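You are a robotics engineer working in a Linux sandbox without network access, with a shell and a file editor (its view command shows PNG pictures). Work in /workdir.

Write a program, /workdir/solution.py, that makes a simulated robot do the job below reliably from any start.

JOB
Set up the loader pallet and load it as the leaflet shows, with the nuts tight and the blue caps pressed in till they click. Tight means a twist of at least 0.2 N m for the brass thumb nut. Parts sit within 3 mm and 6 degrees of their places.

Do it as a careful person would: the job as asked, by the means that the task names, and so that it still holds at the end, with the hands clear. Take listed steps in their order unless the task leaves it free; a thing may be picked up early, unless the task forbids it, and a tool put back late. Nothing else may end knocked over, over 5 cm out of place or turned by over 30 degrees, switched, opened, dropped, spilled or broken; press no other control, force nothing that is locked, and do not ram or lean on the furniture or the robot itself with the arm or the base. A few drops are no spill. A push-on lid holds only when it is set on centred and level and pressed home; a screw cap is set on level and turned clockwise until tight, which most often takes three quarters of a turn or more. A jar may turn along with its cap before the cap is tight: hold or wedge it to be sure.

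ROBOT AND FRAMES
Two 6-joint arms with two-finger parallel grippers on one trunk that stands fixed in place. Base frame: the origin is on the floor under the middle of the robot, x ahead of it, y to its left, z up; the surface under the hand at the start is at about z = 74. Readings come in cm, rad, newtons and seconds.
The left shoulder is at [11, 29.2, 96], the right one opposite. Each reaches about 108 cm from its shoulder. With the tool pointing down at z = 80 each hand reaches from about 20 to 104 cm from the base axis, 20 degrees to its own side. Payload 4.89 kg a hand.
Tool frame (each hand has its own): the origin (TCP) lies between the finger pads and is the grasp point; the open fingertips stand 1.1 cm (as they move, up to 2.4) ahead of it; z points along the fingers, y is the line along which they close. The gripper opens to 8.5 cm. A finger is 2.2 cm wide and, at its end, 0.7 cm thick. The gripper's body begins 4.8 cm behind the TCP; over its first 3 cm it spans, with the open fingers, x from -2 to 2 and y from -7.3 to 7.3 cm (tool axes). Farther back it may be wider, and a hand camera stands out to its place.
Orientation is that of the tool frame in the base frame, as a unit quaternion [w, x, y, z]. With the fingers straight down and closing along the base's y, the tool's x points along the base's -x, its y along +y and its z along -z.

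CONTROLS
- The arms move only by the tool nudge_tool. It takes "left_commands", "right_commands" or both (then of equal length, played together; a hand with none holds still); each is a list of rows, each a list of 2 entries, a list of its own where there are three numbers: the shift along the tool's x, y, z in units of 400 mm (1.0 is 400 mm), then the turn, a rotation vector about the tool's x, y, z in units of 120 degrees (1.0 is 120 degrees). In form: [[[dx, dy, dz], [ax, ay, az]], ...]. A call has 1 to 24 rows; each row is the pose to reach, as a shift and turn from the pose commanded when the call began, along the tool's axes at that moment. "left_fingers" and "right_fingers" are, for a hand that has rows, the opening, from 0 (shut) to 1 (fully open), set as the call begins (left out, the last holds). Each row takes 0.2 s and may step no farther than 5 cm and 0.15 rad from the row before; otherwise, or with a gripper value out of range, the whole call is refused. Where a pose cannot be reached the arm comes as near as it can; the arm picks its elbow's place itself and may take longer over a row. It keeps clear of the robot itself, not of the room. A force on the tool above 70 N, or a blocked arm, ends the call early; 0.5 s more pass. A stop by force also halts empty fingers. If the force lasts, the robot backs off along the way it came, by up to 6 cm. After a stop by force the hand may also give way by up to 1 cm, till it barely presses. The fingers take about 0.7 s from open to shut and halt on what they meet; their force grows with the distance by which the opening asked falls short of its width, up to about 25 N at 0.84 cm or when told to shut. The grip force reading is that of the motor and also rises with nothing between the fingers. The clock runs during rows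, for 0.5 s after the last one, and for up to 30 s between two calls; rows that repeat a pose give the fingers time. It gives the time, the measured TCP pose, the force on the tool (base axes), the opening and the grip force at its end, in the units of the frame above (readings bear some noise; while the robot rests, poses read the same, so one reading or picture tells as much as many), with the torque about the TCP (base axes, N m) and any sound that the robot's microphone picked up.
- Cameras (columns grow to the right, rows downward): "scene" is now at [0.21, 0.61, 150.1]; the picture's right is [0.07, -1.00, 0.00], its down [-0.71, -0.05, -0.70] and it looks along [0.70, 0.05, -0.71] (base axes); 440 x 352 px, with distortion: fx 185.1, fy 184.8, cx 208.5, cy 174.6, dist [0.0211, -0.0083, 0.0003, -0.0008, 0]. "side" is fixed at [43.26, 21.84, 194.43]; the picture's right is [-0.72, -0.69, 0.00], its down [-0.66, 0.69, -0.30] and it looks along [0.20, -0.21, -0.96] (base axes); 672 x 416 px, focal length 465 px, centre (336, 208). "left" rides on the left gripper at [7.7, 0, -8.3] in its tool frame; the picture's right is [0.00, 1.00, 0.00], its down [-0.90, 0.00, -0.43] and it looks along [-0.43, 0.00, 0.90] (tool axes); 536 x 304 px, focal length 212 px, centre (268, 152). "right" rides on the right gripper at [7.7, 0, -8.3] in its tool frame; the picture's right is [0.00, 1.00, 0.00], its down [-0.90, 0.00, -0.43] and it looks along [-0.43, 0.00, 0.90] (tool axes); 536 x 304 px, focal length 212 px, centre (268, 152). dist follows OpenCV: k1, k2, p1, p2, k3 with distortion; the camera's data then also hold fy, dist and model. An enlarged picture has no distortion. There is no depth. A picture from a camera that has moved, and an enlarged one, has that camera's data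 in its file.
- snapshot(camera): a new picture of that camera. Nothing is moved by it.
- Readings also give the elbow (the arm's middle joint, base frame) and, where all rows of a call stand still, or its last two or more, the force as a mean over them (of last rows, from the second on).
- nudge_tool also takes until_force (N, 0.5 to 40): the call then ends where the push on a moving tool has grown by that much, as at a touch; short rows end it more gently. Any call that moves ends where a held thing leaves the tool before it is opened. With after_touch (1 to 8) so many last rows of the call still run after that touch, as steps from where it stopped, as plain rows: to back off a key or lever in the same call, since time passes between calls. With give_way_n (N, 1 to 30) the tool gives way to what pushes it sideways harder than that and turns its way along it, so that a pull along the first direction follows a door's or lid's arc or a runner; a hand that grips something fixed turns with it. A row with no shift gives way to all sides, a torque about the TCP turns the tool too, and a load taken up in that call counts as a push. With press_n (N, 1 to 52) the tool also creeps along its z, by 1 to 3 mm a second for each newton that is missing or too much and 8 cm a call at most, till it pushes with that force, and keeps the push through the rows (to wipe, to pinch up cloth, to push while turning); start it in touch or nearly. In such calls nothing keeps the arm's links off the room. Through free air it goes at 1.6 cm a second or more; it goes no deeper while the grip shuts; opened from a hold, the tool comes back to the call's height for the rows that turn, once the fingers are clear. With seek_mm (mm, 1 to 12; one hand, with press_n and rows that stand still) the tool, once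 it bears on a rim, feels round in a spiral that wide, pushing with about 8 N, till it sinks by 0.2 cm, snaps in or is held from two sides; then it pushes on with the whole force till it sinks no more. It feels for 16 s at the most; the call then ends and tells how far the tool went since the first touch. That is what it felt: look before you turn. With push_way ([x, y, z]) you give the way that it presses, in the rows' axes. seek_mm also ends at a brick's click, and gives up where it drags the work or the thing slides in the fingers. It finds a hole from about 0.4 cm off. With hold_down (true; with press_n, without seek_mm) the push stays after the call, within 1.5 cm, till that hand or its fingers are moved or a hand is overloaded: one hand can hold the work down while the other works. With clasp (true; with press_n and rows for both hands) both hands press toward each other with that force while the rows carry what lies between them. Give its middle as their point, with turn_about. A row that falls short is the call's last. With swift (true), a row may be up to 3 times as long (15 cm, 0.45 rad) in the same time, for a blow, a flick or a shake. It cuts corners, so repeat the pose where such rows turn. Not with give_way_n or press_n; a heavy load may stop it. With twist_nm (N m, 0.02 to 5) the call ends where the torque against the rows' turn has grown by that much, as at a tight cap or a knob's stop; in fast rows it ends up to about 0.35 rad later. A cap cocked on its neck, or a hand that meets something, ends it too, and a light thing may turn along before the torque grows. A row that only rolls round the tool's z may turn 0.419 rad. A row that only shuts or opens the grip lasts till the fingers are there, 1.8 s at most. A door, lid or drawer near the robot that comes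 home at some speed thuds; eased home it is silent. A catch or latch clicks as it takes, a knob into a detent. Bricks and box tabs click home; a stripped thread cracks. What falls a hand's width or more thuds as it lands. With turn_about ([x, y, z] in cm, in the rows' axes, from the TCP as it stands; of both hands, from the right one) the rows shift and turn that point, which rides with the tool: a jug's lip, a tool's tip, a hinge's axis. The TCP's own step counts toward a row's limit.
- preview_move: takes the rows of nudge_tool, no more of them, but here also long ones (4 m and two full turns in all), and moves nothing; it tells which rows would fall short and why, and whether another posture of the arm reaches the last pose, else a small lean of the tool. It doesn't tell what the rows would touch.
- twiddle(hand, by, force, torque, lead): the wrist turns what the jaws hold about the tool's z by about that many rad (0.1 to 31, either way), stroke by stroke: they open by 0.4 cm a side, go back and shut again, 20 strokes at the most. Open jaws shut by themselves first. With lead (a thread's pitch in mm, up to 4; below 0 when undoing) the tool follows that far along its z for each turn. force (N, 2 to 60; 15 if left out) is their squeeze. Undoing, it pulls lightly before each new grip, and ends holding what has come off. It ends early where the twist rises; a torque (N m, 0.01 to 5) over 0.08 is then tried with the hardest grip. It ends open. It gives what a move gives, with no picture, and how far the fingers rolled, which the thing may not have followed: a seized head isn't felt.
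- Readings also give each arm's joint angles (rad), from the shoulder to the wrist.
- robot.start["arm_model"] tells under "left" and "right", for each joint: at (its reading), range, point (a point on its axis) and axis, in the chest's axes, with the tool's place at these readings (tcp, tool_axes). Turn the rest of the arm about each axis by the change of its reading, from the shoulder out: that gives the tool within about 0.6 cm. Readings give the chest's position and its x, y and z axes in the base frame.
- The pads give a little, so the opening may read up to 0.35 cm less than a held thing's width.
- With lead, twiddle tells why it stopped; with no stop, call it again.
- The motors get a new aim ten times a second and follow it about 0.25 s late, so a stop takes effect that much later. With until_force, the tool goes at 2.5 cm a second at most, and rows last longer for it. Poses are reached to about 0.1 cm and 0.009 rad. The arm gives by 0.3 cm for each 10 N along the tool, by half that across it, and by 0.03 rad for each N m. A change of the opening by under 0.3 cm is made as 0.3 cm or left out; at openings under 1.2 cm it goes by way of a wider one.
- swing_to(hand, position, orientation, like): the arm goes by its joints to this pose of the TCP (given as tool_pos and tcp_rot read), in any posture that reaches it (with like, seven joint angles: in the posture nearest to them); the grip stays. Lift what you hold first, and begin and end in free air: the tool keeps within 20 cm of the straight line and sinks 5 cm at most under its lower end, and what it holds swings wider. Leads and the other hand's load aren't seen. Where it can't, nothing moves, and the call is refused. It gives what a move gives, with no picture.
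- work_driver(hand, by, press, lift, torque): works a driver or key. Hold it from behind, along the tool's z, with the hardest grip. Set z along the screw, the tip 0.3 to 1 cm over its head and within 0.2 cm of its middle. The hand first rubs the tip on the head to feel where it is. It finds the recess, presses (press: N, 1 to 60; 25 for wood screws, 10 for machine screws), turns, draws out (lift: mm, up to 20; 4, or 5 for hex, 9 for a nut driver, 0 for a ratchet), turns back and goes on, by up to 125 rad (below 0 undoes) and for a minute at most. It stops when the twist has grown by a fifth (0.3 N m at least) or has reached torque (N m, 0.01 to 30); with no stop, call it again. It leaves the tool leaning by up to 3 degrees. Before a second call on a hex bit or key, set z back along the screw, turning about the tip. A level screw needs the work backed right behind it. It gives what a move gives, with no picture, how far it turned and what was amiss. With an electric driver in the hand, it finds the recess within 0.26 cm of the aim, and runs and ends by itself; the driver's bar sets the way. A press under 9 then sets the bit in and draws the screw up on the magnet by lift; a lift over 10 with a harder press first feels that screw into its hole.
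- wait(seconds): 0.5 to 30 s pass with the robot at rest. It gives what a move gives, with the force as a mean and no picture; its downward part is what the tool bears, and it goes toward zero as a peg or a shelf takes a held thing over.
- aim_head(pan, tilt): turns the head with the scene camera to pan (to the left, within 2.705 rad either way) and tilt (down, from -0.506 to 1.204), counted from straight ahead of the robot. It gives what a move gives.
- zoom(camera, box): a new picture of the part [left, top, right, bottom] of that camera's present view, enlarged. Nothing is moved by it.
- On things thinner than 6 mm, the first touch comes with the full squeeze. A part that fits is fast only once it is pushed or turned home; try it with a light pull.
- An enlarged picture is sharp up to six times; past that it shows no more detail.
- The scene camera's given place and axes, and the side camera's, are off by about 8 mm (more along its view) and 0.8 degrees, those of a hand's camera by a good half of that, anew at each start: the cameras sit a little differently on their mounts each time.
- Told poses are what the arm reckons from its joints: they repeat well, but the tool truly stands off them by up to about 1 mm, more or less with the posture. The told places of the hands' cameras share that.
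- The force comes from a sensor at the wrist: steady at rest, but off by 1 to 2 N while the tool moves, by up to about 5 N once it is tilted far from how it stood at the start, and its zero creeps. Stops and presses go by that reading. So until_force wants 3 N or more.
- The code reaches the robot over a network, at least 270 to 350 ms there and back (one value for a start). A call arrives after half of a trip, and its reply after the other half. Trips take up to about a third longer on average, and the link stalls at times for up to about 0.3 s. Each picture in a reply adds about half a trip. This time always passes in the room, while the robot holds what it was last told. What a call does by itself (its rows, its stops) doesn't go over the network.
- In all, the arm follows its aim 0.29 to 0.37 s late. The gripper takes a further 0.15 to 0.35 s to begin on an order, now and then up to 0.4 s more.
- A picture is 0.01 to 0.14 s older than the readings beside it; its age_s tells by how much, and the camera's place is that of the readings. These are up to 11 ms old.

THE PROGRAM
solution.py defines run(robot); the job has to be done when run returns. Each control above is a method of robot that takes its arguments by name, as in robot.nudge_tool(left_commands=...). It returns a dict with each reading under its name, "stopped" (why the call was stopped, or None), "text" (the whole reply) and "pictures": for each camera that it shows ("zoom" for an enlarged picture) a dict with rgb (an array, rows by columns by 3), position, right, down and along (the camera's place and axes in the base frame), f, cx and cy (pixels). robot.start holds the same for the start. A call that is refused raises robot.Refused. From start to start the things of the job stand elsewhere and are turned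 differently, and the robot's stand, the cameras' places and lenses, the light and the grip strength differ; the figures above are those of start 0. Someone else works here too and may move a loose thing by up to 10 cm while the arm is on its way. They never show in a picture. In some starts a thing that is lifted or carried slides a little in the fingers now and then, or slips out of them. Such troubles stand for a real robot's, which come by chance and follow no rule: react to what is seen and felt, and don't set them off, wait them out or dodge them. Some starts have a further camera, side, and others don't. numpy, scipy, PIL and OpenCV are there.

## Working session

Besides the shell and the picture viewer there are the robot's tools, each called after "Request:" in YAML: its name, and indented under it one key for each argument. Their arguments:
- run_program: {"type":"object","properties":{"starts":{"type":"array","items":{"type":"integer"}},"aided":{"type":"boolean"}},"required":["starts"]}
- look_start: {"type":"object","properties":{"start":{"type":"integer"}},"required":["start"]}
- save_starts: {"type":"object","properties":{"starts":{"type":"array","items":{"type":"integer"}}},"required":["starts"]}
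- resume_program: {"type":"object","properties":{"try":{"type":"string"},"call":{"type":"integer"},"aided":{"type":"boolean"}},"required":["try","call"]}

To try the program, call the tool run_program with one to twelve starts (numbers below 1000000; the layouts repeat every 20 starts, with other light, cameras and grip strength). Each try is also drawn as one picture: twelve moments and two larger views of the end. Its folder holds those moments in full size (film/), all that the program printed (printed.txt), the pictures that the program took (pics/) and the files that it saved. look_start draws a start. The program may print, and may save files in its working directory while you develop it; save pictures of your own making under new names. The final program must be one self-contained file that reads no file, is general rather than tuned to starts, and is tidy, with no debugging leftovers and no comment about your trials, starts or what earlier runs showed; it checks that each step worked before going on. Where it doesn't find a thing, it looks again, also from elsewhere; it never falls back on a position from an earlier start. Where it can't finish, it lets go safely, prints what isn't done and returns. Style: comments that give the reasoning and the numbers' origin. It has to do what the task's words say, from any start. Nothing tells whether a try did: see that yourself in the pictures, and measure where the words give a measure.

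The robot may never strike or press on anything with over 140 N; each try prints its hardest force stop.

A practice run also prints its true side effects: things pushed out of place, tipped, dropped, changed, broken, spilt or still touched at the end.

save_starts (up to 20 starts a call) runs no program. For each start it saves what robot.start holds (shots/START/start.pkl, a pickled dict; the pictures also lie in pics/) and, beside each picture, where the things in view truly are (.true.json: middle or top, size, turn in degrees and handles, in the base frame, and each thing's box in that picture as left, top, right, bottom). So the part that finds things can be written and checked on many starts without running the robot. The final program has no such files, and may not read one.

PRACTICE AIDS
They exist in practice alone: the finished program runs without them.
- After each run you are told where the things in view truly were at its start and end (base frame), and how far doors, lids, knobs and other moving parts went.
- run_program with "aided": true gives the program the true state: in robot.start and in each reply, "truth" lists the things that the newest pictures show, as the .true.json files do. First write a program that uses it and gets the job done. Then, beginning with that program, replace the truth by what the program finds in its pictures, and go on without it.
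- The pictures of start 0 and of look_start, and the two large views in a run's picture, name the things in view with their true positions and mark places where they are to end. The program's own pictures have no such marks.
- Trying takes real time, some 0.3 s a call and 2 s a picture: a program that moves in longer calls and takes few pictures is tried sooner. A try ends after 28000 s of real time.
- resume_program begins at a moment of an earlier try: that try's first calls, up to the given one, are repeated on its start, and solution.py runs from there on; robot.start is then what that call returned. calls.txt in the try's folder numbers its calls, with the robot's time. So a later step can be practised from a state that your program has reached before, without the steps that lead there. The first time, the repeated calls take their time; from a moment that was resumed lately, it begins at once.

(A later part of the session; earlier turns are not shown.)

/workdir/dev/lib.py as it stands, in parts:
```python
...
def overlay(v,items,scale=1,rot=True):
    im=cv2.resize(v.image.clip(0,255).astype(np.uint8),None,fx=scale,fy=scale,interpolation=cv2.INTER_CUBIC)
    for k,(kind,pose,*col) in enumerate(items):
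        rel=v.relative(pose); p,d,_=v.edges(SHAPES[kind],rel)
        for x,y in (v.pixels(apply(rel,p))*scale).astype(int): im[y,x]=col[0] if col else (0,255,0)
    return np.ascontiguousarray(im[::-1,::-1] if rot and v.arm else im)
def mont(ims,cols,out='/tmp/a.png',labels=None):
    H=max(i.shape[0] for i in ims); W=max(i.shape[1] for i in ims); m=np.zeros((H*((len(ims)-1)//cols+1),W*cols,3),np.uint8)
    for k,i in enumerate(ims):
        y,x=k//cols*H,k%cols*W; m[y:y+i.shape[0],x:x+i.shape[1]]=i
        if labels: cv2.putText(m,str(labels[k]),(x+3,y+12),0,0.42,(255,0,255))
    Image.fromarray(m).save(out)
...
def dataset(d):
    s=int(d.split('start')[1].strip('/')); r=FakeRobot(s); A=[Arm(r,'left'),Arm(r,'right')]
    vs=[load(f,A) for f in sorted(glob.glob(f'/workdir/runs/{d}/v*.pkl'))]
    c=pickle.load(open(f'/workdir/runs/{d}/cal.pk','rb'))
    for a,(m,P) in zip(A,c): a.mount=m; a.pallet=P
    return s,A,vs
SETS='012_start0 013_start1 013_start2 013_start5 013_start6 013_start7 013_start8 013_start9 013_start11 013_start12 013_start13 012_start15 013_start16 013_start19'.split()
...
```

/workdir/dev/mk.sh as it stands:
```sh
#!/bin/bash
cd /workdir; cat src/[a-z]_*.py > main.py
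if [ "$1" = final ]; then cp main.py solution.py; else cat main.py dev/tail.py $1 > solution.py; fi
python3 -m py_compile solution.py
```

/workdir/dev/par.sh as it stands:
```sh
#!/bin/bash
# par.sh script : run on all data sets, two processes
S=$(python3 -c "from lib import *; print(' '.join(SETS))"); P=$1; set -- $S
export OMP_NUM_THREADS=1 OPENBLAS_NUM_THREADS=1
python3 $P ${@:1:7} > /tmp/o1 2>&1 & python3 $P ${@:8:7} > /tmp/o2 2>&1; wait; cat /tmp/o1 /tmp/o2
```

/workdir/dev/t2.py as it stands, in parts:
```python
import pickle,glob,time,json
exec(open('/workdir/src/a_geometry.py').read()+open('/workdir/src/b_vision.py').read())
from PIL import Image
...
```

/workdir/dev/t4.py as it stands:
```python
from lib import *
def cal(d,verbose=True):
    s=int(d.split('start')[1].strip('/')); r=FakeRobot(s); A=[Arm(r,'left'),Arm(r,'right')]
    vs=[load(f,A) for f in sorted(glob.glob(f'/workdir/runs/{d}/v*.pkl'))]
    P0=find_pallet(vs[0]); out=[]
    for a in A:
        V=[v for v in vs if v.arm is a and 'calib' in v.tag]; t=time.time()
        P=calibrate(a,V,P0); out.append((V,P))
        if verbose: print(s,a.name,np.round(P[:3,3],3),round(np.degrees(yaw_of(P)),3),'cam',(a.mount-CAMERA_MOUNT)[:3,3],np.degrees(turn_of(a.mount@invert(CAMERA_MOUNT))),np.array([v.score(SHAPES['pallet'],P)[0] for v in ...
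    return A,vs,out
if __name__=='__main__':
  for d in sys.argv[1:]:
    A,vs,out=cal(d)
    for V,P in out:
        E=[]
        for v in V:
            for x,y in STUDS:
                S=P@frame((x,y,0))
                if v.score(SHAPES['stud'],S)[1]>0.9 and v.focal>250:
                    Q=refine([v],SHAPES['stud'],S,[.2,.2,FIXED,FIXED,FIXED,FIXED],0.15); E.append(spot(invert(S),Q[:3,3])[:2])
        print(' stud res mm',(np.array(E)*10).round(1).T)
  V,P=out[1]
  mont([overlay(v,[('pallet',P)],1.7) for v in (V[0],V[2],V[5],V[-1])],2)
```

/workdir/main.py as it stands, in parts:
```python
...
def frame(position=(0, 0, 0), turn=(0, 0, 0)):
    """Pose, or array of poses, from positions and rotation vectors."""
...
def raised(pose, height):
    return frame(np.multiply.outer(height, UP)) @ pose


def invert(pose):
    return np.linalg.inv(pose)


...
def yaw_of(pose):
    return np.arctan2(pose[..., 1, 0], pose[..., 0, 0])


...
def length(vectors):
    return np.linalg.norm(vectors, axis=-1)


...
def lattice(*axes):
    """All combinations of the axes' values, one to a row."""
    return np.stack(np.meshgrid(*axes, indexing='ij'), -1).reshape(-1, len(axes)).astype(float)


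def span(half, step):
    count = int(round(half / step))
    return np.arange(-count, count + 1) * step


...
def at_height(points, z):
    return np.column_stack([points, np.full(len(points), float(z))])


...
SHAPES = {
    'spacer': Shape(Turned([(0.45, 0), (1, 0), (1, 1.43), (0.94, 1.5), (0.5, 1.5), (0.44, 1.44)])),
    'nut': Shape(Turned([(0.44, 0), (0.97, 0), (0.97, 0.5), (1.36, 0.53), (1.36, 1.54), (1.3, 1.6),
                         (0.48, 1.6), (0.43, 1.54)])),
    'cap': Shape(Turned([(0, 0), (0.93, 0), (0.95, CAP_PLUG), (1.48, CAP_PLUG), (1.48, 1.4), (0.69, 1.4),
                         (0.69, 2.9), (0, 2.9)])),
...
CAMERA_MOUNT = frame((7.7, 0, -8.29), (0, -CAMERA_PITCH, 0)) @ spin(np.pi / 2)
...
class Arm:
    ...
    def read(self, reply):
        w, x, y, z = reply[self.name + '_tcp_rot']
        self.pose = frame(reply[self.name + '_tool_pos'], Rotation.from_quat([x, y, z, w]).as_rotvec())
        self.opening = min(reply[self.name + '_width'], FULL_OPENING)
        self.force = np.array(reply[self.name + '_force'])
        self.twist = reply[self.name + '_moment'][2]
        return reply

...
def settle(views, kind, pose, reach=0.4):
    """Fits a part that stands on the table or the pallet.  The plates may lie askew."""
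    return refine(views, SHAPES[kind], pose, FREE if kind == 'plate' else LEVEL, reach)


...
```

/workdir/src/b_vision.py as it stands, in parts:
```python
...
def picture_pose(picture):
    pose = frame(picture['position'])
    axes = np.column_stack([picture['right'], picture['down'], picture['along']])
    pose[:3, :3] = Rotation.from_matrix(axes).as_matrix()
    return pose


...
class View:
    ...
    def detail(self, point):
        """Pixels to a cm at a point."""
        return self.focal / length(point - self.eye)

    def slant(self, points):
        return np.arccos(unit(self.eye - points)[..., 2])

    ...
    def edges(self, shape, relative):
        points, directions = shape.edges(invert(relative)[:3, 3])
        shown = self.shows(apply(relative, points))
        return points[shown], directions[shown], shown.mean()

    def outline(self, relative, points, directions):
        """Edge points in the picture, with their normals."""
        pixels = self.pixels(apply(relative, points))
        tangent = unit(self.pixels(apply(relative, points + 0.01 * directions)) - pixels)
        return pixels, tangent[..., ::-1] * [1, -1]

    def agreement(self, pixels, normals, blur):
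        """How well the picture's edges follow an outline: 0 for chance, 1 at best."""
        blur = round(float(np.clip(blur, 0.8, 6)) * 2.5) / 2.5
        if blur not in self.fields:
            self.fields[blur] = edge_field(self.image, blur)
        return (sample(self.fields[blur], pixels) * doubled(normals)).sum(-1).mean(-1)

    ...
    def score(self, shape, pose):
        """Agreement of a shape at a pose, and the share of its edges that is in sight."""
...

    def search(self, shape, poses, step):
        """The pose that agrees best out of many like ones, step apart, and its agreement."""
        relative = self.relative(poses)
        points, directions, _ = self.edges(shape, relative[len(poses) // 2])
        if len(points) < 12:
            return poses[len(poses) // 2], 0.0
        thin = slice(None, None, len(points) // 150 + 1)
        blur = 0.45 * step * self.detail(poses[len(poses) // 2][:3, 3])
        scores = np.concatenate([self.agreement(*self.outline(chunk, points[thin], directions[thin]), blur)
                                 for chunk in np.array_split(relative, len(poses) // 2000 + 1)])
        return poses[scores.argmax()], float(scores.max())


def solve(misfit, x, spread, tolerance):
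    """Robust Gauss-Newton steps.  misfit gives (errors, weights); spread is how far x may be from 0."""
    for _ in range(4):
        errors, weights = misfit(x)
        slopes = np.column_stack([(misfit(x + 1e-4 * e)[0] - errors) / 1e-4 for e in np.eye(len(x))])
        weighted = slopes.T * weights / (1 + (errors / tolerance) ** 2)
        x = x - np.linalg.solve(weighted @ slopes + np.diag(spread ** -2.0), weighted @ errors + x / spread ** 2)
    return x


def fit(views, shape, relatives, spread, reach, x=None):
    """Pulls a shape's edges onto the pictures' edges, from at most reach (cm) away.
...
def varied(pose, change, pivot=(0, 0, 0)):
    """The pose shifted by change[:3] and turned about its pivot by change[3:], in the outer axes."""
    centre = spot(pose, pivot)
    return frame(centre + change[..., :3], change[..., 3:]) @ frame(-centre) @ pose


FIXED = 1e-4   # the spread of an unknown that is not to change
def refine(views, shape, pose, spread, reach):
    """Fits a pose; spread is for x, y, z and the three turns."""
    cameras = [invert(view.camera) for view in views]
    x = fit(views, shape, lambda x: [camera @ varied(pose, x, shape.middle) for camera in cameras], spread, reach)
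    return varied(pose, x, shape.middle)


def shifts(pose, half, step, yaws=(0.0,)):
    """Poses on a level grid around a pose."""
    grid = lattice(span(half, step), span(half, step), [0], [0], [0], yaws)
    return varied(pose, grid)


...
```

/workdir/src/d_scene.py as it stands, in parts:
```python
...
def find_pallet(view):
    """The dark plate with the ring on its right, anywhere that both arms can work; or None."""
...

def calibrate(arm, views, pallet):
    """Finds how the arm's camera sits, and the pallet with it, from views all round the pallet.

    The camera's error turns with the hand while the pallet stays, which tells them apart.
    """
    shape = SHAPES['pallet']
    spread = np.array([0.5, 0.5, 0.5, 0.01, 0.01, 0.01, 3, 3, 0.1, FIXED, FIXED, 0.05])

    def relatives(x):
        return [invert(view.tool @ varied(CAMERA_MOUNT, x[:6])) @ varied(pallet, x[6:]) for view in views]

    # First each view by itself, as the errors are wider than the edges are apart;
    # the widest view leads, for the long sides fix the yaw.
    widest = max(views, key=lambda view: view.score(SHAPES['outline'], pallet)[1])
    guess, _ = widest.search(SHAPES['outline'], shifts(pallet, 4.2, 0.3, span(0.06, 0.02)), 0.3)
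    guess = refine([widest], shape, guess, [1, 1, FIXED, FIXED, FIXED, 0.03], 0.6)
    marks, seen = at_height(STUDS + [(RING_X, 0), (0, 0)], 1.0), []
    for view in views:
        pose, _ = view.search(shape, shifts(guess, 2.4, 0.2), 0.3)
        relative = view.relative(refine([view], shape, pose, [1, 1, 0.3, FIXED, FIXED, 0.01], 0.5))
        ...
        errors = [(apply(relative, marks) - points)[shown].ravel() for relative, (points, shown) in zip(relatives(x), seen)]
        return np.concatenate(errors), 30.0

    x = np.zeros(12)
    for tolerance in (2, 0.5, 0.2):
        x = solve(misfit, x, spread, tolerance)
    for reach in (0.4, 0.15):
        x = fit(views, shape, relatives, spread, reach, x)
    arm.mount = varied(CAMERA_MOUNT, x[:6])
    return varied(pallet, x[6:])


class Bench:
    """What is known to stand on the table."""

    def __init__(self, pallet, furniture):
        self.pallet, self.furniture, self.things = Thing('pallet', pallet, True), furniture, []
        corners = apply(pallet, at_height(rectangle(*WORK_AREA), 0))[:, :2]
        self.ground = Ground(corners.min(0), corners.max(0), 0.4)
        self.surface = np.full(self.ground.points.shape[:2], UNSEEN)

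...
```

```bash
cd /workdir/dev && python3 -c "
from lib import *
for d in SETS:
    s,A,vs=dataset(d)
    E=np.array([length((picture_pose(v.d)@invert(CAMERA_MOUNT))[:3,3]-v.d['pose'][:3,3]) for v in vs[1:]])
    print(d,np.median(E).round(3),[(i+1,round(float(e),2)) for i,e in enumerate(E) if e>0.06])
"; cut -c1-200 ../runs/013_start9/moves.txt | sed -n 10,16p;  cut -c1-200 ../runs/012_start0/moves.txt | sed -n 15,30p
```

```text
012_start0 0.06 [(1, 0.06), (2, 0.06), (7, 0.07), (8, 0.06), (10, 0.08), (11, 0.07), (12, 0.1), (13, 0.09), (14, 0.13), (15, 0.13), (16, 0.07), (17, 0.09), (26, 0.07), (27, 0.06), (28, 0.13), (29, 0.09), (30, 0.08), (31, 0.06), (32, 0.06), (37, 0.06), (38, 0.08)]
013_start1 0.057 [(4, 0.08), (5, 0.07), (9, 0.07), (12, 0.08), (13, 0.08), (16, 0.07), (17, 0.07), (19, 0.06), (29, 0.06), (30, 0.06), (34, 0.07), (35, 0.07), (36, 0.06), (37, 0.07), (38, 0.06)]
013_start2 0.061 [(9, 0.07), (10, 0.08), (11, 0.07), (14, 0.1), (15, 0.13), (16, 0.08), (17, 0.09), (23, 0.06), (25, 0.1), (26, 0.06), (27, 0.07), (28, 0.11), (31, 0.1), (32, 0.1), (33, 0.07), (34, 0.07), (35, 0.07), (36, 0.08), (37, 0.14), (38, 0.14)]
013_start5 0.05 [(1, 0.06), (2, 0.07), (9, 0.06), (10, 0.06), (11, 0.06), (16, 0.08), (17, 0.1), (18, 0.09), (19, 0.13), (20, 0.07), (21, 0.1), (35, 0.06), (37, 0.08), (38, 0.08)]
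013_start6 0.074 [(1, 0.12), (2, 0.12), (3, 0.07), (4, 0.08), (5, 0.07), (6, 0.06), (7, 0.09), (8, 0.09), (9, 0.09), (10, 0.06), (12, 0.07), (13, 0.08), (14, 0.08), (15, 0.09), (16, 0.12), (17, 0.13), (18, 0.07), (19, 0.07), (21, 0.08), (25, 0.07), (28, 0.08), (29, 0.09), (30, 0.09), (33, 0.08), (34, 0.08), (35, 0.07), (37, 0.08), (38, 0.08)]
013_start7 0.081 [(1, 0.08), (2, 0.08), (3, 0.09), (4, 0.06), (6, 0.1), (7, 0.1), (8, 0.1), (9, 0.08), (10, 0.08), (11, 0.08), (12, 0.12), (13, 0.09), (14, 0.12), (15, 0.13), (16, 0.08), (17, 0.09), (19, 0.07), (20, 0.07), (21, 0.07), (22, 0.08), (23, 0.07), (24, 0.07), (25, 0.08), (26, 0.06), (28, 0.11), (29, 0.08), (30, 0.11), (32, 0.07), (33, 0.08), (34, 0.07), (35, 0.1), (36, 0.1), (37, 0.15), (38, 0.16)]
013_start8 0.089 [(1, 0.11), (2, 0.11), (3, 0.08), (4, 0.1), (5, 0.11), (6, 0.09), (7, 0.08), (8, 0.08), (9, 0.08), (10, 0.09), (11, 0.09), (12, 0.14), (13, 0.14), (14, 0.15), (15, 0.15), (16, 0.07), (17, 0.07), (18, 0.06), (19, 0.07), (20, 0.06), (22, 0.09), (23, 0.06), (24, 0.08), (25, 0.09), (26, 0.09), (27, 0.09), (28, 0.06), (29, 0.08), (30, 0.08), (31, 0.12), (32, 0.14), (34, 0.09), (35, 0.1), (36, 0.11), (37, 0.08), (38, 0.07)]
013_start9 0.046 [(1, 0.07), (2, 0.08), (3, 0.1), (9, 0.06), (15, 0.07), (20, 0.07), (21, 0.1), (33, 0.08), (34, 0.09), (35, 0.09), (36, 0.09)]
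013_start11 0.055 [(1, 0.06), (2, 0.06), (4, 0.09), (5, 0.09), (6, 0.07), (12, 0.07), (13, 0.08), (14, 0.07), (15, 0.08), (18, 0.06), (19, 0.06), (20, 0.08), (21, 0.08), (23, 0.06), (25, 0.06)]
013_start12 0.074 [(1, 0.07), (2, 0.08), (3, 0.07), (6, 0.06), (9, 0.09), (10, 0.12), (11, 0.1), (12, 0.11), (13, 0.1), (14, 0.13), (15, 0.13), (16, 0.11), (17, 0.12), (18, 0.08), (19, 0.09), (20, 0.11), (21, 0.09), (23, 0.07), (24, 0.08), (25, 0.07), (26, 0.07), (27, 0.06), (29, 0.09), (30, 0.09), (31, 0.08), (32, 0.06), (34, 0.06), (37, 0.06), (38, 0.06)]
013_start13 0.057 [(1, 0.09), (6, 0.08), (9, 0.08), (10, 0.09), (11, 0.09), (13, 0.07), (14, 0.11), (15, 0.11), (20, 0.07), (21, 0.08), (28, 0.08), (29, 0.12), (30, 0.12), (31, 0.07), (37, 0.09), (38, 0.1)]
012_start15 0.055 [(3, 0.07), (5, 0.06), (6, 0.08), (18, 0.06), (19, 0.07), (20, 0.07), (21, 0.07), (23, 0.07), (24, 0.08), (25, 0.07), (29, 0.08), (30, 0.08)]
013_start16 0.046 [(1, 0.08), (2, 0.08), (3, 0.08), (6, 0.07), (19, 0.07), (20, 0.06), (21, 0.07), (22, 0.06), (30, 0.06)]
013_start19 0.048 [(3, 0.07), (6, 0.08), (11, 0.08), (14, 0.06), (15, 0.07), (20, 0.07), (21, 0.06), (22, 0.09), (23, 0.07), (24, 0.07), (29, 0.07)]
38.0 l follow<travel<survey_views rows 4 op 8.5  -> [40.99, -10.38, 101.54] err [0.02, 0.01, -0.05] roll -2.33 F [-0.1, -0.4, 0.3] Mz 0.00 w 8.50  
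41.4 l follow<travel<survey_views rows 5 op 8.5  -> [40.97, 11.22, 101.57] err [-0.0, 0.0, -0.02] roll -2.39 F [0.0, -0.5, 0.5] Mz 0.00 w 8.50  
44.5 l follow<travel<survey_views rows 5 op 8.5  -> [42.17, 31.86, 101.61] err [-0.01, 0.04, 0.02] roll -2.36 F [-0.1, 0.3, -0.2] Mz -0.02 w 8.50  
47.9 l follow<travel<survey_views rows 6 op 8.5  -> [66.2, 31.93, 101.65] err [0.02, -0.08, 0.06] roll -2.36 F [-0.2, -0.3, 0.5] Mz -0.01 w 8.50  
50.9 l follow<travel<survey_views rows 5 op 8.5  -> [65.49, 10.06, 101.62] err [-0.02, -0.06, 0.03] roll -2.28 F [-0.4, 0.0, -0.1] Mz 0.00 w 8.50  
57.0 l follow<travel<park rows 19 op None  -> [42.05, 56.05, 107.88] err [0.05, 0.05, -0.12] roll -0.73 F [0.3, -0.3, 0.1] Mz -0.02 w 8.50  
59.8 r follow<travel<calibration_views rows 9 op 8.5  -> [58.52, -25.13, 91.5] err [-0.08, -0.03, -0.2] roll -0.07 F [-0.1, -0.7, 0.6] Mz 0.03 w 8.50  
56.1 l follow<travel<park rows 19 op None  -> [42.04, 56.0, 108.0] err [0.04, 0.0, 0.0] roll -0.72 F [-1.1, 0.5, 0.0] Mz 0.02 w 8.50  
60.5 r follow<travel<calibration_views rows 13 op 8.5  -> [75.62, -14.7, 91.28] err [-0.04, -0.06, -0.19] roll 0.08 F [0.7, -1.6, 0.3] Mz 0.13 w 8.50  
64.7 r follow<travel<calibration_views rows 11 op 8.5  -> [78.16, -8.47, 90.5] err [-0.02, -0.09, -0.09] roll 1.24 F [0.0, -0.3, 0.2] Mz 0.01 w 8.50  
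69.0 r follow<travel<calibration_views rows 10 op 8.5  -> [78.04, -13.87, 91.6] err [0.01, 0.05, -0.1] roll 2.72 F [0.2, 0.3, -0.1] Mz 0.03 w 8.50  
73.9 r follow<travel<calibration_views rows 15 op 8.5  -> [80.18, -17.59, 90.32] err [-0.01, -0.05, -0.12] roll 0.78 F [-0.5, 0.3, -0.2] Mz 0.01 w 8.50  
77.7 r follow<travel<calibration_views rows 14 op 8.5  -> [82.14, -20.94, 89.19] err [-0.06, -0.02, -0.09] roll -1.02 F [-0.5, 0.7, -0.8] Mz 0.02 w 8.50  
81.1 r follow<travel<calibration_views rows 10 op 8.5  -> [74.23, -17.9, 90.51] err [-0.01, 0.01, -0.08] roll -2.48 F [0.8, -1.0, -0.1] Mz 0.06 w 8.50  
83.9 r follow<travel<calibration_views rows 4 op 8.5  -> [75.2, -0.86, 93.5] err [-0.09, 0.09, -0.09] roll -2.43 F [0.4, -0.7, 0.2] Mz 0.04 w 8.50  
86.1 r follow<travel<survey_views rows 4 op 8.5  -> [86.3, -2.84, 101.55] err [0.01, 0.02, -0.04] roll -2.64 F [0.4, -0.6, -0.1] Mz 0.04 w 8.50  
89.0 r follow<travel<survey_views rows 5 op 8.5  -> [85.64, -24.77, 101.54] err [0.03, -0.02, -0.05] roll -2.64 F [0.5, -0.7, 0.2] Mz 0.05 w 8.50  
92.0 r follow<travel<survey_views rows 5 op 8.5  -> [85.23, -46.51, 101.62] err [-0.01, -0.05, 0.03] roll -2.63 F [0.5, -0.8, 0.2] Mz 0.04 w 8.50  
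96.0 r follow<travel<survey_views rows 6 op 8.5  -> [61.33, -46.59, 101.68] err [0.09, 0.05, 0.09] roll -2.51 F [0.4, -0.9, 0.4] Mz 0.05 w 8.50  
99.1 r follow<travel<survey_views rows 5 op 8.5  -> [61.63, -24.9, 101.61] err [0.02, 0.03, 0.02] roll -2.66 F [0.6, -1.2, 0.2] Mz 0.05 w 8.50  
```

```bash
cd /workdir/dev && cat ../runs/013_start9/printed.txt | head; python3 -c "
from lib import *
for d,cs in (('013_start9',[('blank',(68.6,12.8)),('blank',(55.7,23.2)),('spacer',(41.9,39.3)),('spacer',(59.5,11.8))]),('012_start0',[('hub',(82.9,-44.1)),('hub',(91.1,-24.2))])):
  s,A,vs=dataset(d)
  for k,c in cs:
    o=[]
    for v in vs[1:]:
        P=frame((*c,74))
        if v.score(SHAPES[k],P)[1]>0.8 and v.slant(P[:3,3])<.9:
            p,_=v.search(SHAPES[k],shifts(P,2,.15),.15); p=settle([v],k,p); o.append('%s:%s %.2f'%(v.tag[:3],(p[:2,3]-c).round(2),v.score(SHAPES[k],p)[0]))
    print(d,k,c,' '.join(o))
"
```

```text
013_start9 blank (68.6, 12.8) 002:[-0.64  0.29] 0.73 005:[-0.31 -1.63] 0.72 014:[-0.03  0.12] 0.70 018:[ 0.89 -0.08] 0.76 019:[ 0.91 -0.08] 0.84
013_start9 blank (55.7, 23.2) 005:[ 0.29 -1.68] 0.73 008:[ 1.15 -0.61] 0.72 010:[ 1.29 -0.75] 0.78 012:[ 0.95 -0.62] 0.73 014:[0.4  0.11] 0.78 015:[0.41 0.08] 0.69 016:[0.79 0.52] 0.79 018:[1.17 0.  ] 0.78 019:[1.13 0.03] 0.74
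013_start9 spacer (41.9, 39.3) 012:[ 1.34 -0.21] 0.85 014:[0.9  0.28] 0.93 015:[0.91 0.26] 0.91 016:[1.08 0.74] 0.56 018:[1.42 0.37] 0.63
013_start9 spacer (59.5, 11.8) 001:[-0.24  0.55] 0.77 002:[-0.28  0.53] 0.77 003:[-0.8  -0.28] 0.85 004:[-0.04 -1.26] 0.85 005:[-0.03 -1.26] 0.84 007:[ 0.94 -0.52] 0.80 008:[ 0.94 -0.53] 0.77 009:[ 1.15 -0.73] 0.84 010:[ 1.06 -0.82] 0.77 012:[ 0.66 -0.54] 0.78 014:[0.13 0.3 ] 0.80 016:[0.52 0.66] 0.81 018:[0.91 0.08] 0.80 019:[0.95 0.08] 0.85 029:[-0.04 -0.06] 0.87
012_start0 hub (82.9, -44.1) 033:[-0.32 -0.05] 0.70 034:[-0.36 -0.14] 0.80 037:[-0.07 -0.18] 0.74
012_start0 hub (91.1, -24.2) 021:[ 0.29 -0.25] 0.62 027:[ 0.15 -0.12] 0.77 031:[-0.17 -0.29] 0.68 032:[-0.21 -0.24] 0.83 033:[-0.28 -0.14] 0.82
```

```bash
cd /workdir && python3 - <<'E'
s=open('src/d_scene.py').read()
old=s[s.index("    # First each view by itself"):s.index("    arm.mount = varied(CAMERA_MOUNT")]
new='''    # The errors are wider than the edges are apart, so a coarse vote comes first: each view
    # rates the shifts of the pallet, and a shift of the camera is such a shift, turned with the hand.
    half, step = np.array([4.8, 4.8, 2.4]), np.array([0.3, 0.3, 0.4])
    axes = [span(*pair) for pair in zip(half, step)]
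    tried = frame(lattice(*axes)) @ pallet
    choices = lattice(*[span(1.5, 0.25)] * 2, span(1.8, 0.45), *[span(3, 0.3)] * 2)
    votes = -0.03 * (choices[:, :3] ** 2).sum(1)
    for view in views:
        ratings = view.ratings(SHAPES['outline'], tried, 0.3).reshape([len(axis) for axis in axes])
        apparent = at_height(choices[:, 3:], 0) - choices[:, :3] @ view.tool[:3, :3].T
        votes += ndimage.map_coordinates(ratings, ((apparent + half) / step).T, order=1)
    x = np.insert(choices[votes.argmax()], [3, 3, 3, 5, 5, 5, 5], 0)
    for reach in (0.7, 0.35, 0.15):
        x = fit(views, shape, relatives, spread, reach, x)
'''
s=s.replace(old,new)
open('src/d_scene.py','w').write(s)
s=open('src/b_vision.py').read()
old=s[s.index("    def search(self"):s.index("def solve(")]
new='''    def ratings(self, shape, poses, step):
        """The agreement for each of many like poses, step apart."""
        relative = self.relative(poses)
        points, directions, _ = self.edges(shape, relative[len(poses) // 2])
        if len(points) < 12:
            return np.zeros(len(poses))
        thin = slice(None, None, len(points) // 150 + 1)
        blur = 0.45 * step * self.detail(poses[len(poses) // 2][:3, 3])
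        return np.concatenate([self.agreement(*self.outline(chunk, points[thin], directions[thin]), blur)
                               for chunk in np.array_split(relative, len(poses) // 2000 + 1)])

    def search(self, shape, poses, step):
        """The best of those poses, and its agreement."""
        ratings = self.ratings(shape, poses, step)
        return poses[ratings.argmax()], float(ratings.max())


'''
s=s.replace(old,new)
open('src/b_vision.py','w').write(s)
E
dev/mk.sh; cd dev; cat > t5.py <<'E'
from t4 import *
for d in sys.argv[1:]:
    A,vs,out=cal(d)
    pickle.dump([(a.mount,P) for a,(V,P) in zip(A,out)],open(f'/workdir/runs/{d}/cal.pk','wb'))
E
./par.sh t5.py
```

```text
0 left [78.89  1.03 75.16] -90.23 cam [-0.06  0.35  0.15] [ 0.19 -0.08  0.35] [0.7  0.71 0.77 0.81 0.81 0.72 0.79 0.83 0.88] 6.8
0 right [78.94  0.96 75.15] -89.928 cam [-0.35  0.1   1.46] [-0.04  0.64 -0.31] [0.8  0.69 0.84 0.88 0.82 0.87 0.86 0.88 0.86] 6.8
1 left [69.   -4.04 75.18] -90.037 cam [0.28 0.52 0.29] [-0.4   0.17  0.71] [0.73 0.65 0.8  0.82 0.8  0.77 0.78 0.81 0.86] 6.9
1 right [69.02 -4.05 75.19] -89.916 cam [-0.29  0.11  1.34] [ 0.04 -0.59 -0.42] [0.78 0.65 0.86 0.84 0.76 0.86 0.84 0.85 0.82] 8.7
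2 left [74.07 -3.94 75.21] -89.929 cam [ 0.05 -0.11  0.63] [0.1  0.05 0.39] [0.69 0.67 0.79 0.78 0.81 0.79 0.75 0.83 0.86] 9.4
2 right [74.07 -3.94 75.23] -89.984 cam [ 0.08 -0.37  1.07] [-0.14  0.13  0.33] [0.77 0.68 0.86 0.85 0.78 0.86 0.87 0.88 0.81] 6.8
5 left [79.    0.98 75.18] -89.989 cam [-0.47 -0.37  0.67] [-0.31  0.04  0.03] [0.74 0.71 0.75 0.79 0.79 0.77 0.74 0.83 0.88] 7.0
5 right [79.    1.02 75.12] -90.026 cam [-0.36 -0.02  0.94] [ 0.84  0.14 -0.5 ] [0.8  0.69 0.85 0.84 0.79 0.88 0.86 0.87 0.85] 6.6
6 left [79.03 -3.99 75.18] -89.926 cam [ 0.15 -0.45 -0.19] [ 0.53  0.37 -0.41] [0.74 0.68 0.81 0.81 0.79 0.76 0.77 0.82 0.87] 9.1
6 right [78.99 -3.97 75.05] -90.059 cam [-0.27  0.02 -0.07] [0.41 0.1  0.31] [0.84 0.77 0.85 0.87 0.75 0.86 0.87 0.88 0.86] 7.6
7 left [ 69.   -14.    75.15] -90.025 cam [ 0.06 -0.49 -0.3 ] [-0.3  -0.35  0.64] [0.7  0.63 0.78 0.79 0.73 0.74 0.77 0.81 0.84] 6.6
7 right [ 69.06 -13.94  75.2 ] -89.864 cam [ 0.05  0.53 -0.1 ] [-0.49 -0.15 -0.12] [0.8  0.72 0.86 0.85 0.75 0.84 0.87 0.88 0.87] 8.1
8 left [79.01 -8.97 75.05] -89.882 cam [ 0.1  -0.23  0.05] [ 0.11 -0.61 -0.09] [0.74 0.62 0.75 0.81 0.78 0.74 0.73 0.81 0.84] 7.0
8 right [79.03 -8.98 75.22] -90.006 cam [0.01 0.22 0.12] [ 0.07 -0.17  0.01] [0.75 0.66 0.84 0.83 0.72 0.81 0.82 0.82 0.81] 8.0
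9 left [59.03 -9.04 75.17] -89.643 cam [-0.03 -0.14 -0.49] [ 0.   -0.26 -0.43] [0.67 0.49 0.67 0.76 0.72 0.62 0.67 0.6  0.64] 6.9
9 right [60.27 -9.31 75.1 ] -90.72 cam [ 0.8  -0.08 -2.14] [ 0.12 -0.14  0.79] [0.25 0.22 0.24 0.22 0.23 0.24 0.2  0.28 0.09] 6.8
11 left [64.01 -3.97 75.19] -89.803 cam [ 0.24 -0.17  0.06] [-0.07 -0.38  0.11] [0.58 0.6  0.49 0.76 0.66 0.75 0.77 0.76 0.72] 7.9
11 right [64.01 -4.   75.18] -90.034 cam [0.51 0.32 0.1 ] [ 0.08 -0.28 -0.06] [0.76 0.62 0.86 0.8  0.64 0.83 0.84 0.8  0.68] 8.6
12 left [69.05 -8.93 75.11] -89.981 cam [-0.12 -0.34  0.3 ] [ 0.14  0.02 -0.  ] [0.75 0.66 0.73 0.76 0.79 0.81 0.71 0.75 0.81] 9.4
12 right [68.98 -8.97 75.08] -89.944 cam [ 0.28 -0.05 -0.1 ] [-0.76  0.15  0.08] [0.78 0.69 0.85 0.83 0.75 0.85 0.87 0.86 0.75] 7.0
13 left [68.98  0.96 75.2 ] -90.1 cam [-0.53 -0.27  0.9 ] [-0.05 -0.22 -0.11] [0.67 0.57 0.75 0.78 0.75 0.69 0.76 0.74 0.78] 7.8
13 right [68.96  0.97 75.13] -89.915 cam [ 0.27  0.2  -0.55] [ 0.32 -0.5  -0.59] [0.75 0.61 0.84 0.85 0.66 0.77 0.86 0.86 0.76] 6.7
15 left [78.91 -9.06 75.08] -90.044 cam [-0.32  0.37 -0.5 ] [ 0.2   0.17 -0.31] [0.66 0.64 0.71 0.8  0.79 0.75 0.74 0.82 0.87] 8.1
15 right [78.93 -9.02 75.07] -89.988 cam [ 0.39  0.27 -0.56] [-0.22 -0.    0.42] [0.77 0.67 0.88 0.82 0.74 0.84 0.88 0.88 0.85] 7.7
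16 left [ 59.24 -13.9   75.24] -88.74 cam [-0.67 -0.43  0.1 ] [-0.03  0.37 -0.23] [0.53 0.37 0.58 0.55 0.65 0.54 0.51 0.37 0.41] 7.1
16 right [ 58.98 -13.98  75.24] -89.822 cam [-0.19  0.09 -0.07] [ 0.2  -0.   -0.51] [0.77 0.71 0.82 0.84 0.68 0.85 0.86 0.86 0.8 ] 7.8
19 left [63.98 -3.99 75.25] -90.051 cam [-0.57 -0.06  0.59] [ 0.22 -0.03 -0.01] [0.75 0.71 0.77 0.79 0.73 0.81 0.79 0.82 0.85] 7.5
19 right [63.96 -3.99 75.19] -89.95 cam [-0.63 -0.34  0.36] [-0.2  -0.56 -0.16] [0.84 0.75 0.85 0.85 0.75 0.88 0.84 0.86 0.87] 7.4
```

```bash
cd /workdir/dev && python3 -c "
from lib import *
ims=[]
for d in SETS:
    s,A,vs=dataset(d); P=find_pallet(vs[0]); print(s,P[:2,3],np.degrees(yaw_of(P)).round(1),end=' | ')
    if s in (9,16): ims+=[overlay(vs[0],[('pallet',P)])]+[overlay(vs[k],[('pallet',P)]) for k in (1,4,9,20,23,27,28)]
mont(ims,4)
"
```

```text
0 [78.1   0.82] -89.6 | 1 [67.34 -3.87] -90.0 | 2 [71.53 -2.96] -90.5 | 5 [78.14  0.75] -88.9 | 6 [78.42 -4.59] -89.1 | 7 [ 68.85 -15.46] -89.4 | 8 [78.4  -9.84] -90.2 | 9 [ 58.34 -10.3 ] -89.5 | 11 [62.09 -3.68] -89.4 | 12 [ 66.86 -10.08] -90.3 | 13 [69.13  1.42] -90.0 | 15 [78.45 -8.52] -89.2 | 16 [ 58.29 -12.95] -87.2 | 19 [63.62 -4.95] -90.6 | 
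```

View /tmp/a.png

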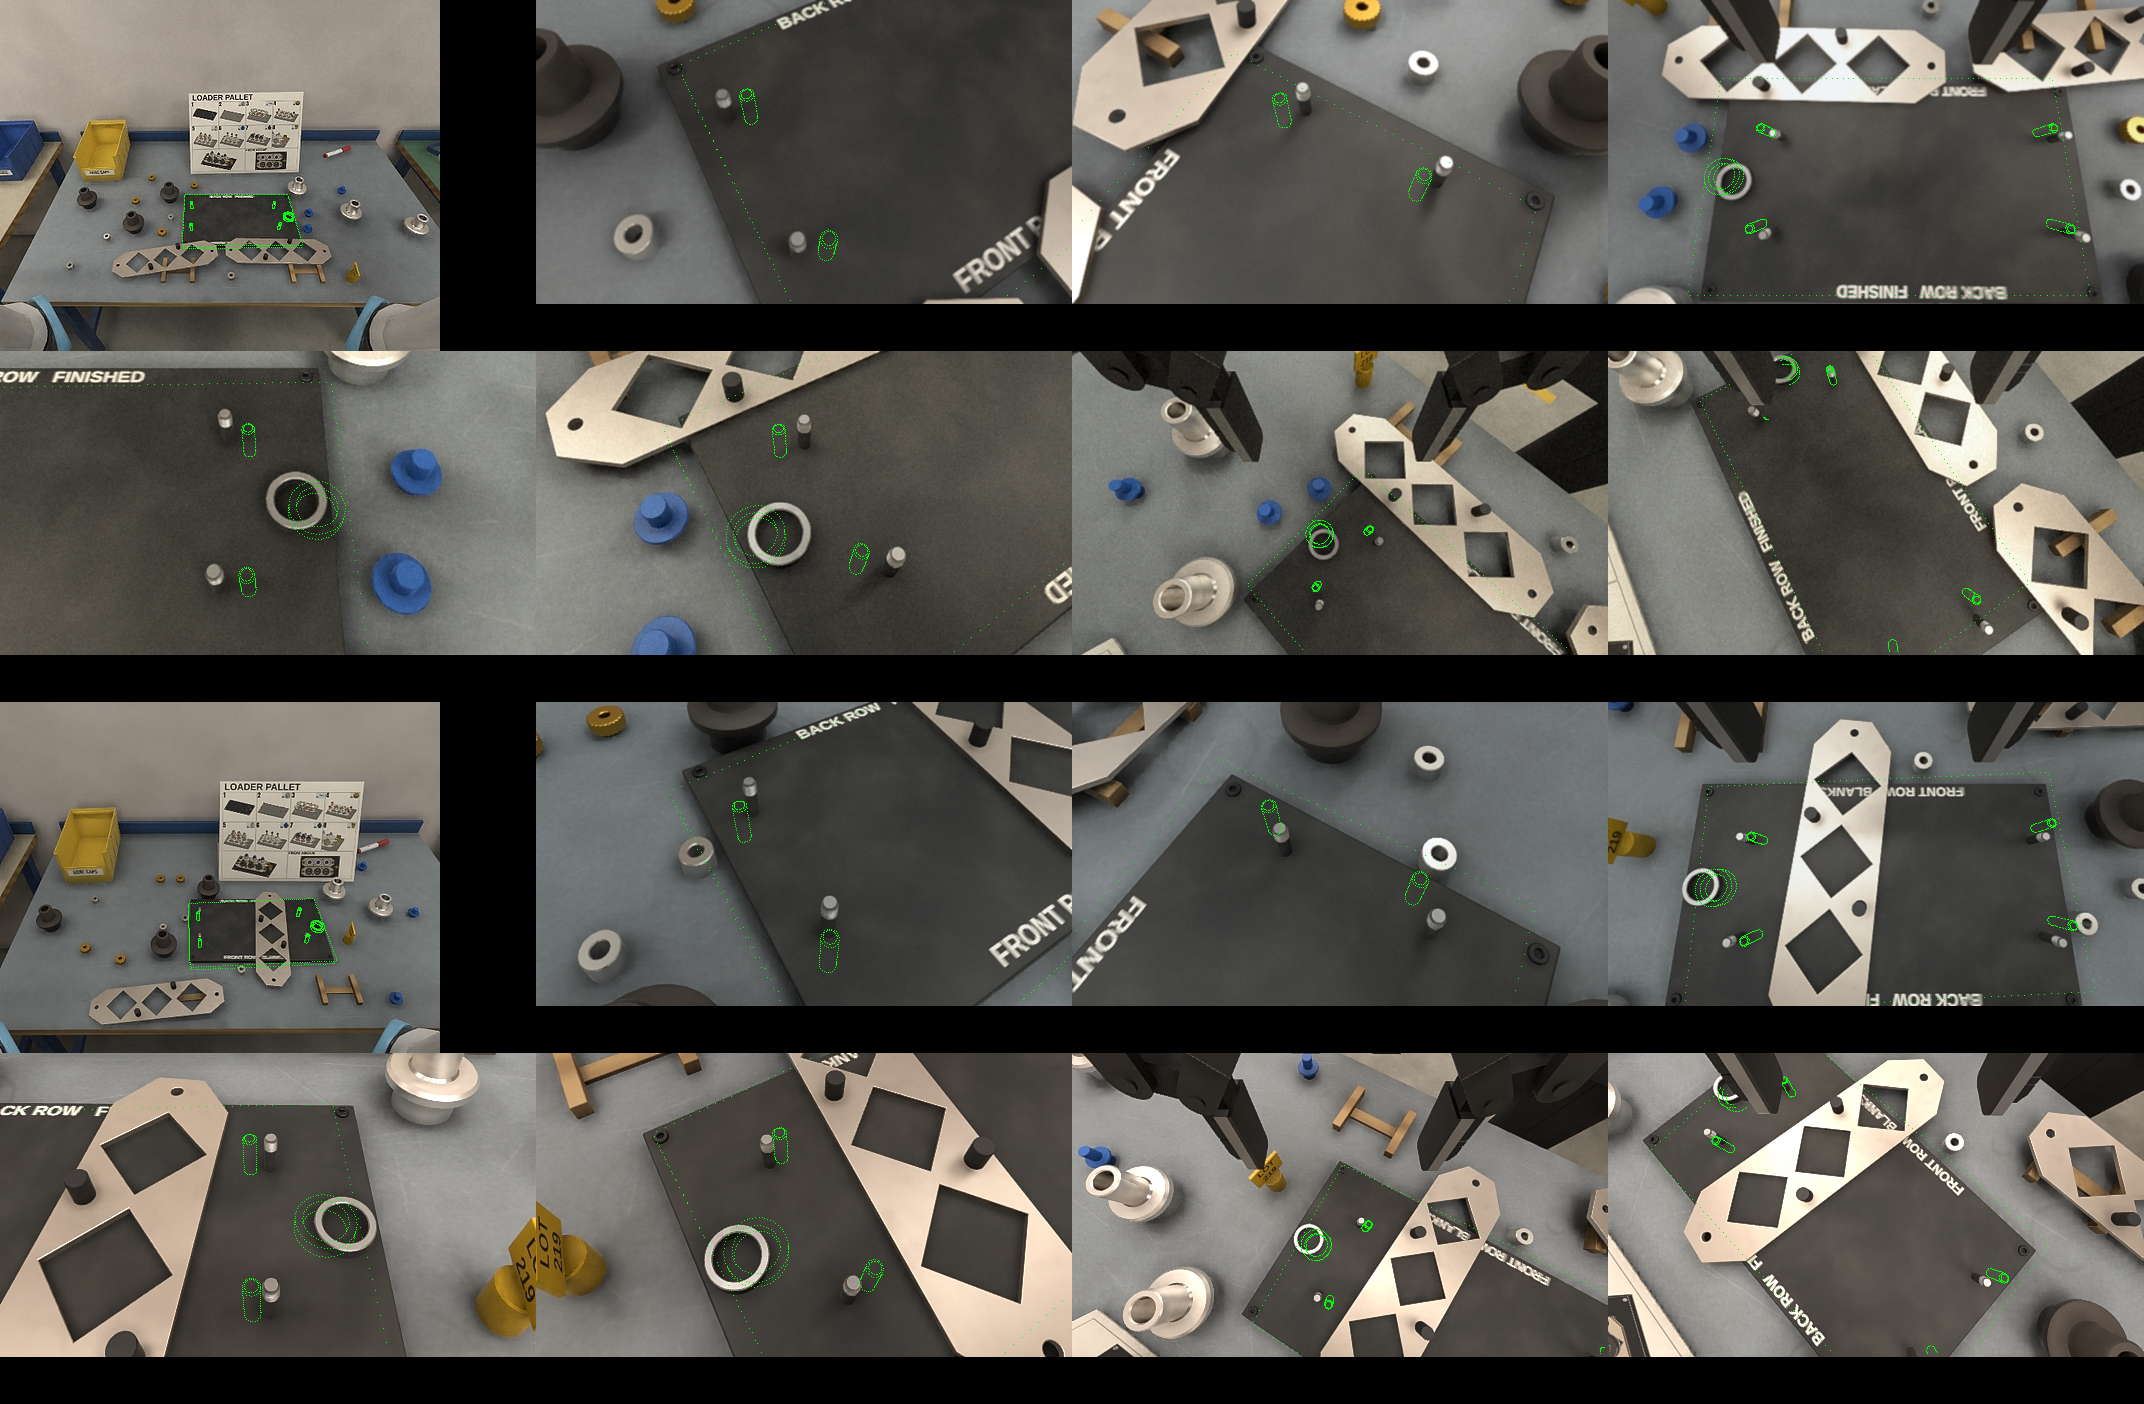

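```bash
cd /workdir && python3 - <<'E'
s=open('src/d_scene.py').read()
old=s[s.index("def calibrate("):s.index("class Bench:")]
new='''def calibrate(arm, views, guess):
    """Finds how the arm's camera sits, and the pallet with it, from views all round the pallet.

    The camera's error turns with the hand while the pallet stays, which tells them apart.
    Gives the pallet's pose and how well the views agree with it.
    """
    shape = SHAPES['pallet']

    def ratings(view, poses):
        return view.ratings(SHAPES['outline'], poses, 0.3) + view.ratings(SHAPES['fittings'], poses, 0.3)

    def relatives(x):
        return [invert(view.tool @ varied(CAMERA_MOUNT, x[:6])) @ varied(pallet, x[6:]) for view in views]

    # The view that shows most of the pallet fixes its yaw.
    arm.mount = CAMERA_MOUNT
    widest = max(views, key=lambda view: view.score(SHAPES['outline'], guess)[1])
    tried = np.concatenate([shifts(raised(guess, z), 4.2, 0.3, span(0.09, 0.015)) for z in (-0.8, 0, 0.8)])
    pallet = refine([widest], shape, tried[ratings(widest, tried).argmax()], [1, 1, 1, FIXED, FIXED, 0.03], 0.5)
    pallet[2, 3] = guess[2, 3]

    # The errors are wider than the edges are apart, so a coarse vote comes next: each view rates
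    # the shifts of the pallet, and a shift of the camera is such a shift, turned with the hand.
    half, step = np.array([3.6, 3.6, 2.4]), np.array([0.3, 0.3, 0.4])
    axes = [span(*pair) for pair in zip(half, step)]
    choices = lattice(*[span(1.5, 0.25)] * 2, span(2, 0.4), *[span(2.1, 0.3)] * 2)
    votes = -0.05 * (choices[:, :3] ** 2).sum(1)
    for view in views:
        rated = ratings(view, frame(lattice(*axes)) @ pallet).reshape([len(axis) for axis in axes])
        apparent = at_height(choices[:, 3:], 0) - choices[:, :3] @ view.tool[:3, :3].T
        votes += ndimage.map_coordinates(rated, ((apparent + half) / step).T, order=1)
    x = np.insert(choices[votes.argmax()], [3, 3, 3, 5, 5, 5, 5], 0)
    for reach in (0.6, 0.3, 0.3, 0.15):
        x = fit(views, shape, relatives, [0.6, 0.6, 0.8, 0.01, 0.01, 0.01, 3, 3, 0.1, FIXED, FIXED, 0.05], reach, x)
    arm.mount, pallet = varied(CAMERA_MOUNT, x[:6]), varied(pallet, x[6:])
    return pallet, np.mean([view.score(shape, pallet)[0] for view in views])


'''
s=s.replace(old,new)
open('src/d_scene.py','w').write(s)
E
dev/mk.sh; cd dev; sed -i 's/P=calibrate(a,V,P0)/P,_=calibrate(a,V,P0)/' t4.py; ./par.sh t5.py
```

```text
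0 left [78.89  1.03 75.16] -90.231 cam [-0.06  0.35  0.15] [ 0.2  -0.08  0.35] [0.71 0.71 0.77 0.81 0.81 0.72 0.79 0.83 0.88] 9.2
0 right [78.94  0.96 75.15] -89.927 cam [-0.35  0.1   1.46] [-0.03  0.63 -0.31] [0.8  0.69 0.84 0.89 0.82 0.87 0.86 0.88 0.86] 9.6
1 left [69.   -4.04 75.18] -90.037 cam [0.29 0.52 0.29] [-0.4   0.17  0.71] [0.73 0.65 0.8  0.82 0.8  0.77 0.78 0.81 0.86] 9.8
1 right [69.02 -4.05 75.19] -89.917 cam [-0.29  0.11  1.34] [ 0.04 -0.6  -0.42] [0.78 0.65 0.86 0.84 0.76 0.86 0.84 0.85 0.82] 9.6
2 left [74.07 -3.94 75.21] -89.926 cam [ 0.05 -0.11  0.63] [0.09 0.04 0.39] [0.69 0.67 0.78 0.78 0.81 0.79 0.75 0.83 0.86] 9.7
2 right [74.07 -3.94 75.22] -89.985 cam [ 0.08 -0.37  1.07] [-0.14  0.12  0.33] [0.77 0.68 0.86 0.85 0.78 0.86 0.87 0.88 0.81] 9.3
5 left [79.    0.98 75.18] -89.987 cam [-0.47 -0.37  0.68] [-0.31  0.04  0.03] [0.74 0.71 0.76 0.79 0.79 0.77 0.74 0.83 0.88] 8.8
5 right [79.    1.02 75.12] -90.027 cam [-0.36 -0.02  0.94] [ 0.84  0.14 -0.5 ] [0.8  0.69 0.85 0.84 0.79 0.88 0.86 0.87 0.85] 8.8
6 left [79.03 -3.99 75.18] -89.925 cam [ 0.15 -0.45 -0.19] [ 0.53  0.37 -0.41] [0.73 0.68 0.81 0.81 0.79 0.76 0.77 0.82 0.87] 8.9
6 right [78.99 -3.97 75.05] -90.059 cam [-0.27  0.02 -0.07] [0.41 0.11 0.31] [0.84 0.77 0.85 0.87 0.75 0.86 0.87 0.88 0.86] 9.2
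7 left [ 69.   -14.    75.15] -90.026 cam [ 0.06 -0.5  -0.3 ] [-0.31 -0.35  0.64] [0.7  0.63 0.78 0.79 0.73 0.74 0.77 0.81 0.84] 8.9
7 right [ 69.06 -13.94  75.2 ] -89.865 cam [ 0.05  0.53 -0.1 ] [-0.49 -0.15 -0.12] [0.8  0.72 0.87 0.85 0.75 0.84 0.87 0.88 0.87] 9.0
8 left [79.01 -8.97 75.05] -89.881 cam [ 0.1  -0.23  0.05] [ 0.11 -0.61 -0.09] [0.74 0.62 0.75 0.81 0.78 0.74 0.73 0.81 0.84] 9.6
8 right [79.03 -8.98 75.22] -90.006 cam [0.01 0.22 0.12] [ 0.07 -0.17  0.01] [0.75 0.66 0.84 0.83 0.72 0.81 0.82 0.82 0.81] 10.0
9 left [58.94 -9.06 75.15] -90.033 cam [-0.03 -0.17 -0.44] [-0.05 -0.27 -0.36] [0.67 0.55 0.69 0.76 0.72 0.63 0.68 0.67 0.72] 9.8
9 right [58.97 -8.92 75.13] -89.882 cam [ 0.1  -0.18  0.04] [-0.04  0.31  0.03] [0.77 0.7  0.82 0.78 0.68 0.79 0.8  0.74 0.65] 9.7
11 left [64.01 -3.97 75.18] -89.803 cam [ 0.24 -0.17  0.06] [-0.07 -0.38  0.11] [0.58 0.6  0.49 0.76 0.66 0.75 0.77 0.76 0.72] 9.8
11 right [64.01 -4.   75.18] -90.034 cam [0.51 0.32 0.1 ] [ 0.08 -0.29 -0.06] [0.76 0.62 0.86 0.8  0.64 0.83 0.84 0.8  0.68] 9.8
12 left [69.05 -8.93 75.11] -89.98 cam [-0.12 -0.34  0.31] [ 0.14  0.02 -0.01] [0.75 0.66 0.73 0.76 0.79 0.81 0.71 0.75 0.81] 9.8
12 right [68.98 -8.97 75.08] -89.945 cam [ 0.28 -0.05 -0.1 ] [-0.76  0.14  0.08] [0.78 0.69 0.85 0.83 0.75 0.85 0.87 0.86 0.75] 8.9
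13 left [68.98  0.96 75.2 ] -90.098 cam [-0.53 -0.27  0.9 ] [-0.05 -0.22 -0.11] [0.67 0.57 0.75 0.78 0.75 0.69 0.76 0.74 0.78] 8.8
13 right [68.96  0.97 75.13] -89.915 cam [ 0.27  0.2  -0.55] [ 0.33 -0.5  -0.59] [0.75 0.61 0.84 0.85 0.66 0.77 0.86 0.86 0.76] 8.6
15 left [78.91 -9.06 75.09] -90.049 cam [-0.32  0.38 -0.5 ] [ 0.2   0.17 -0.31] [0.66 0.64 0.71 0.8  0.78 0.74 0.74 0.82 0.87] 9.1
15 right [78.93 -9.02 75.07] -89.988 cam [ 0.39  0.27 -0.56] [-0.22 -0.    0.42] [0.77 0.67 0.88 0.82 0.74 0.84 0.88 0.88 0.85] 9.4
16 left [ 58.96 -14.    75.24] -90.041 cam [-0.47 -0.42  0.38] [-0.06 -0.21  0.08] [0.8  0.58 0.73 0.77 0.73 0.77 0.73 0.78 0.85] 8.9
16 right [ 58.98 -13.98  75.24] -89.824 cam [-0.2   0.09 -0.07] [ 0.2  -0.   -0.51] [0.77 0.71 0.82 0.84 0.68 0.85 0.86 0.86 0.8 ] 9.0
19 left [63.98 -3.99 75.25] -90.05 cam [-0.57 -0.06  0.59] [ 0.22 -0.03 -0.01] [0.75 0.71 0.77 0.79 0.73 0.81 0.79 0.82 0.85] 8.9
19 right [63.96 -3.99 75.19] -89.95 cam [-0.63 -0.34  0.36] [-0.2  -0.56 -0.16] [0.84 0.75 0.85 0.85 0.75 0.88 0.84 0.86 0.87] 9.6
```

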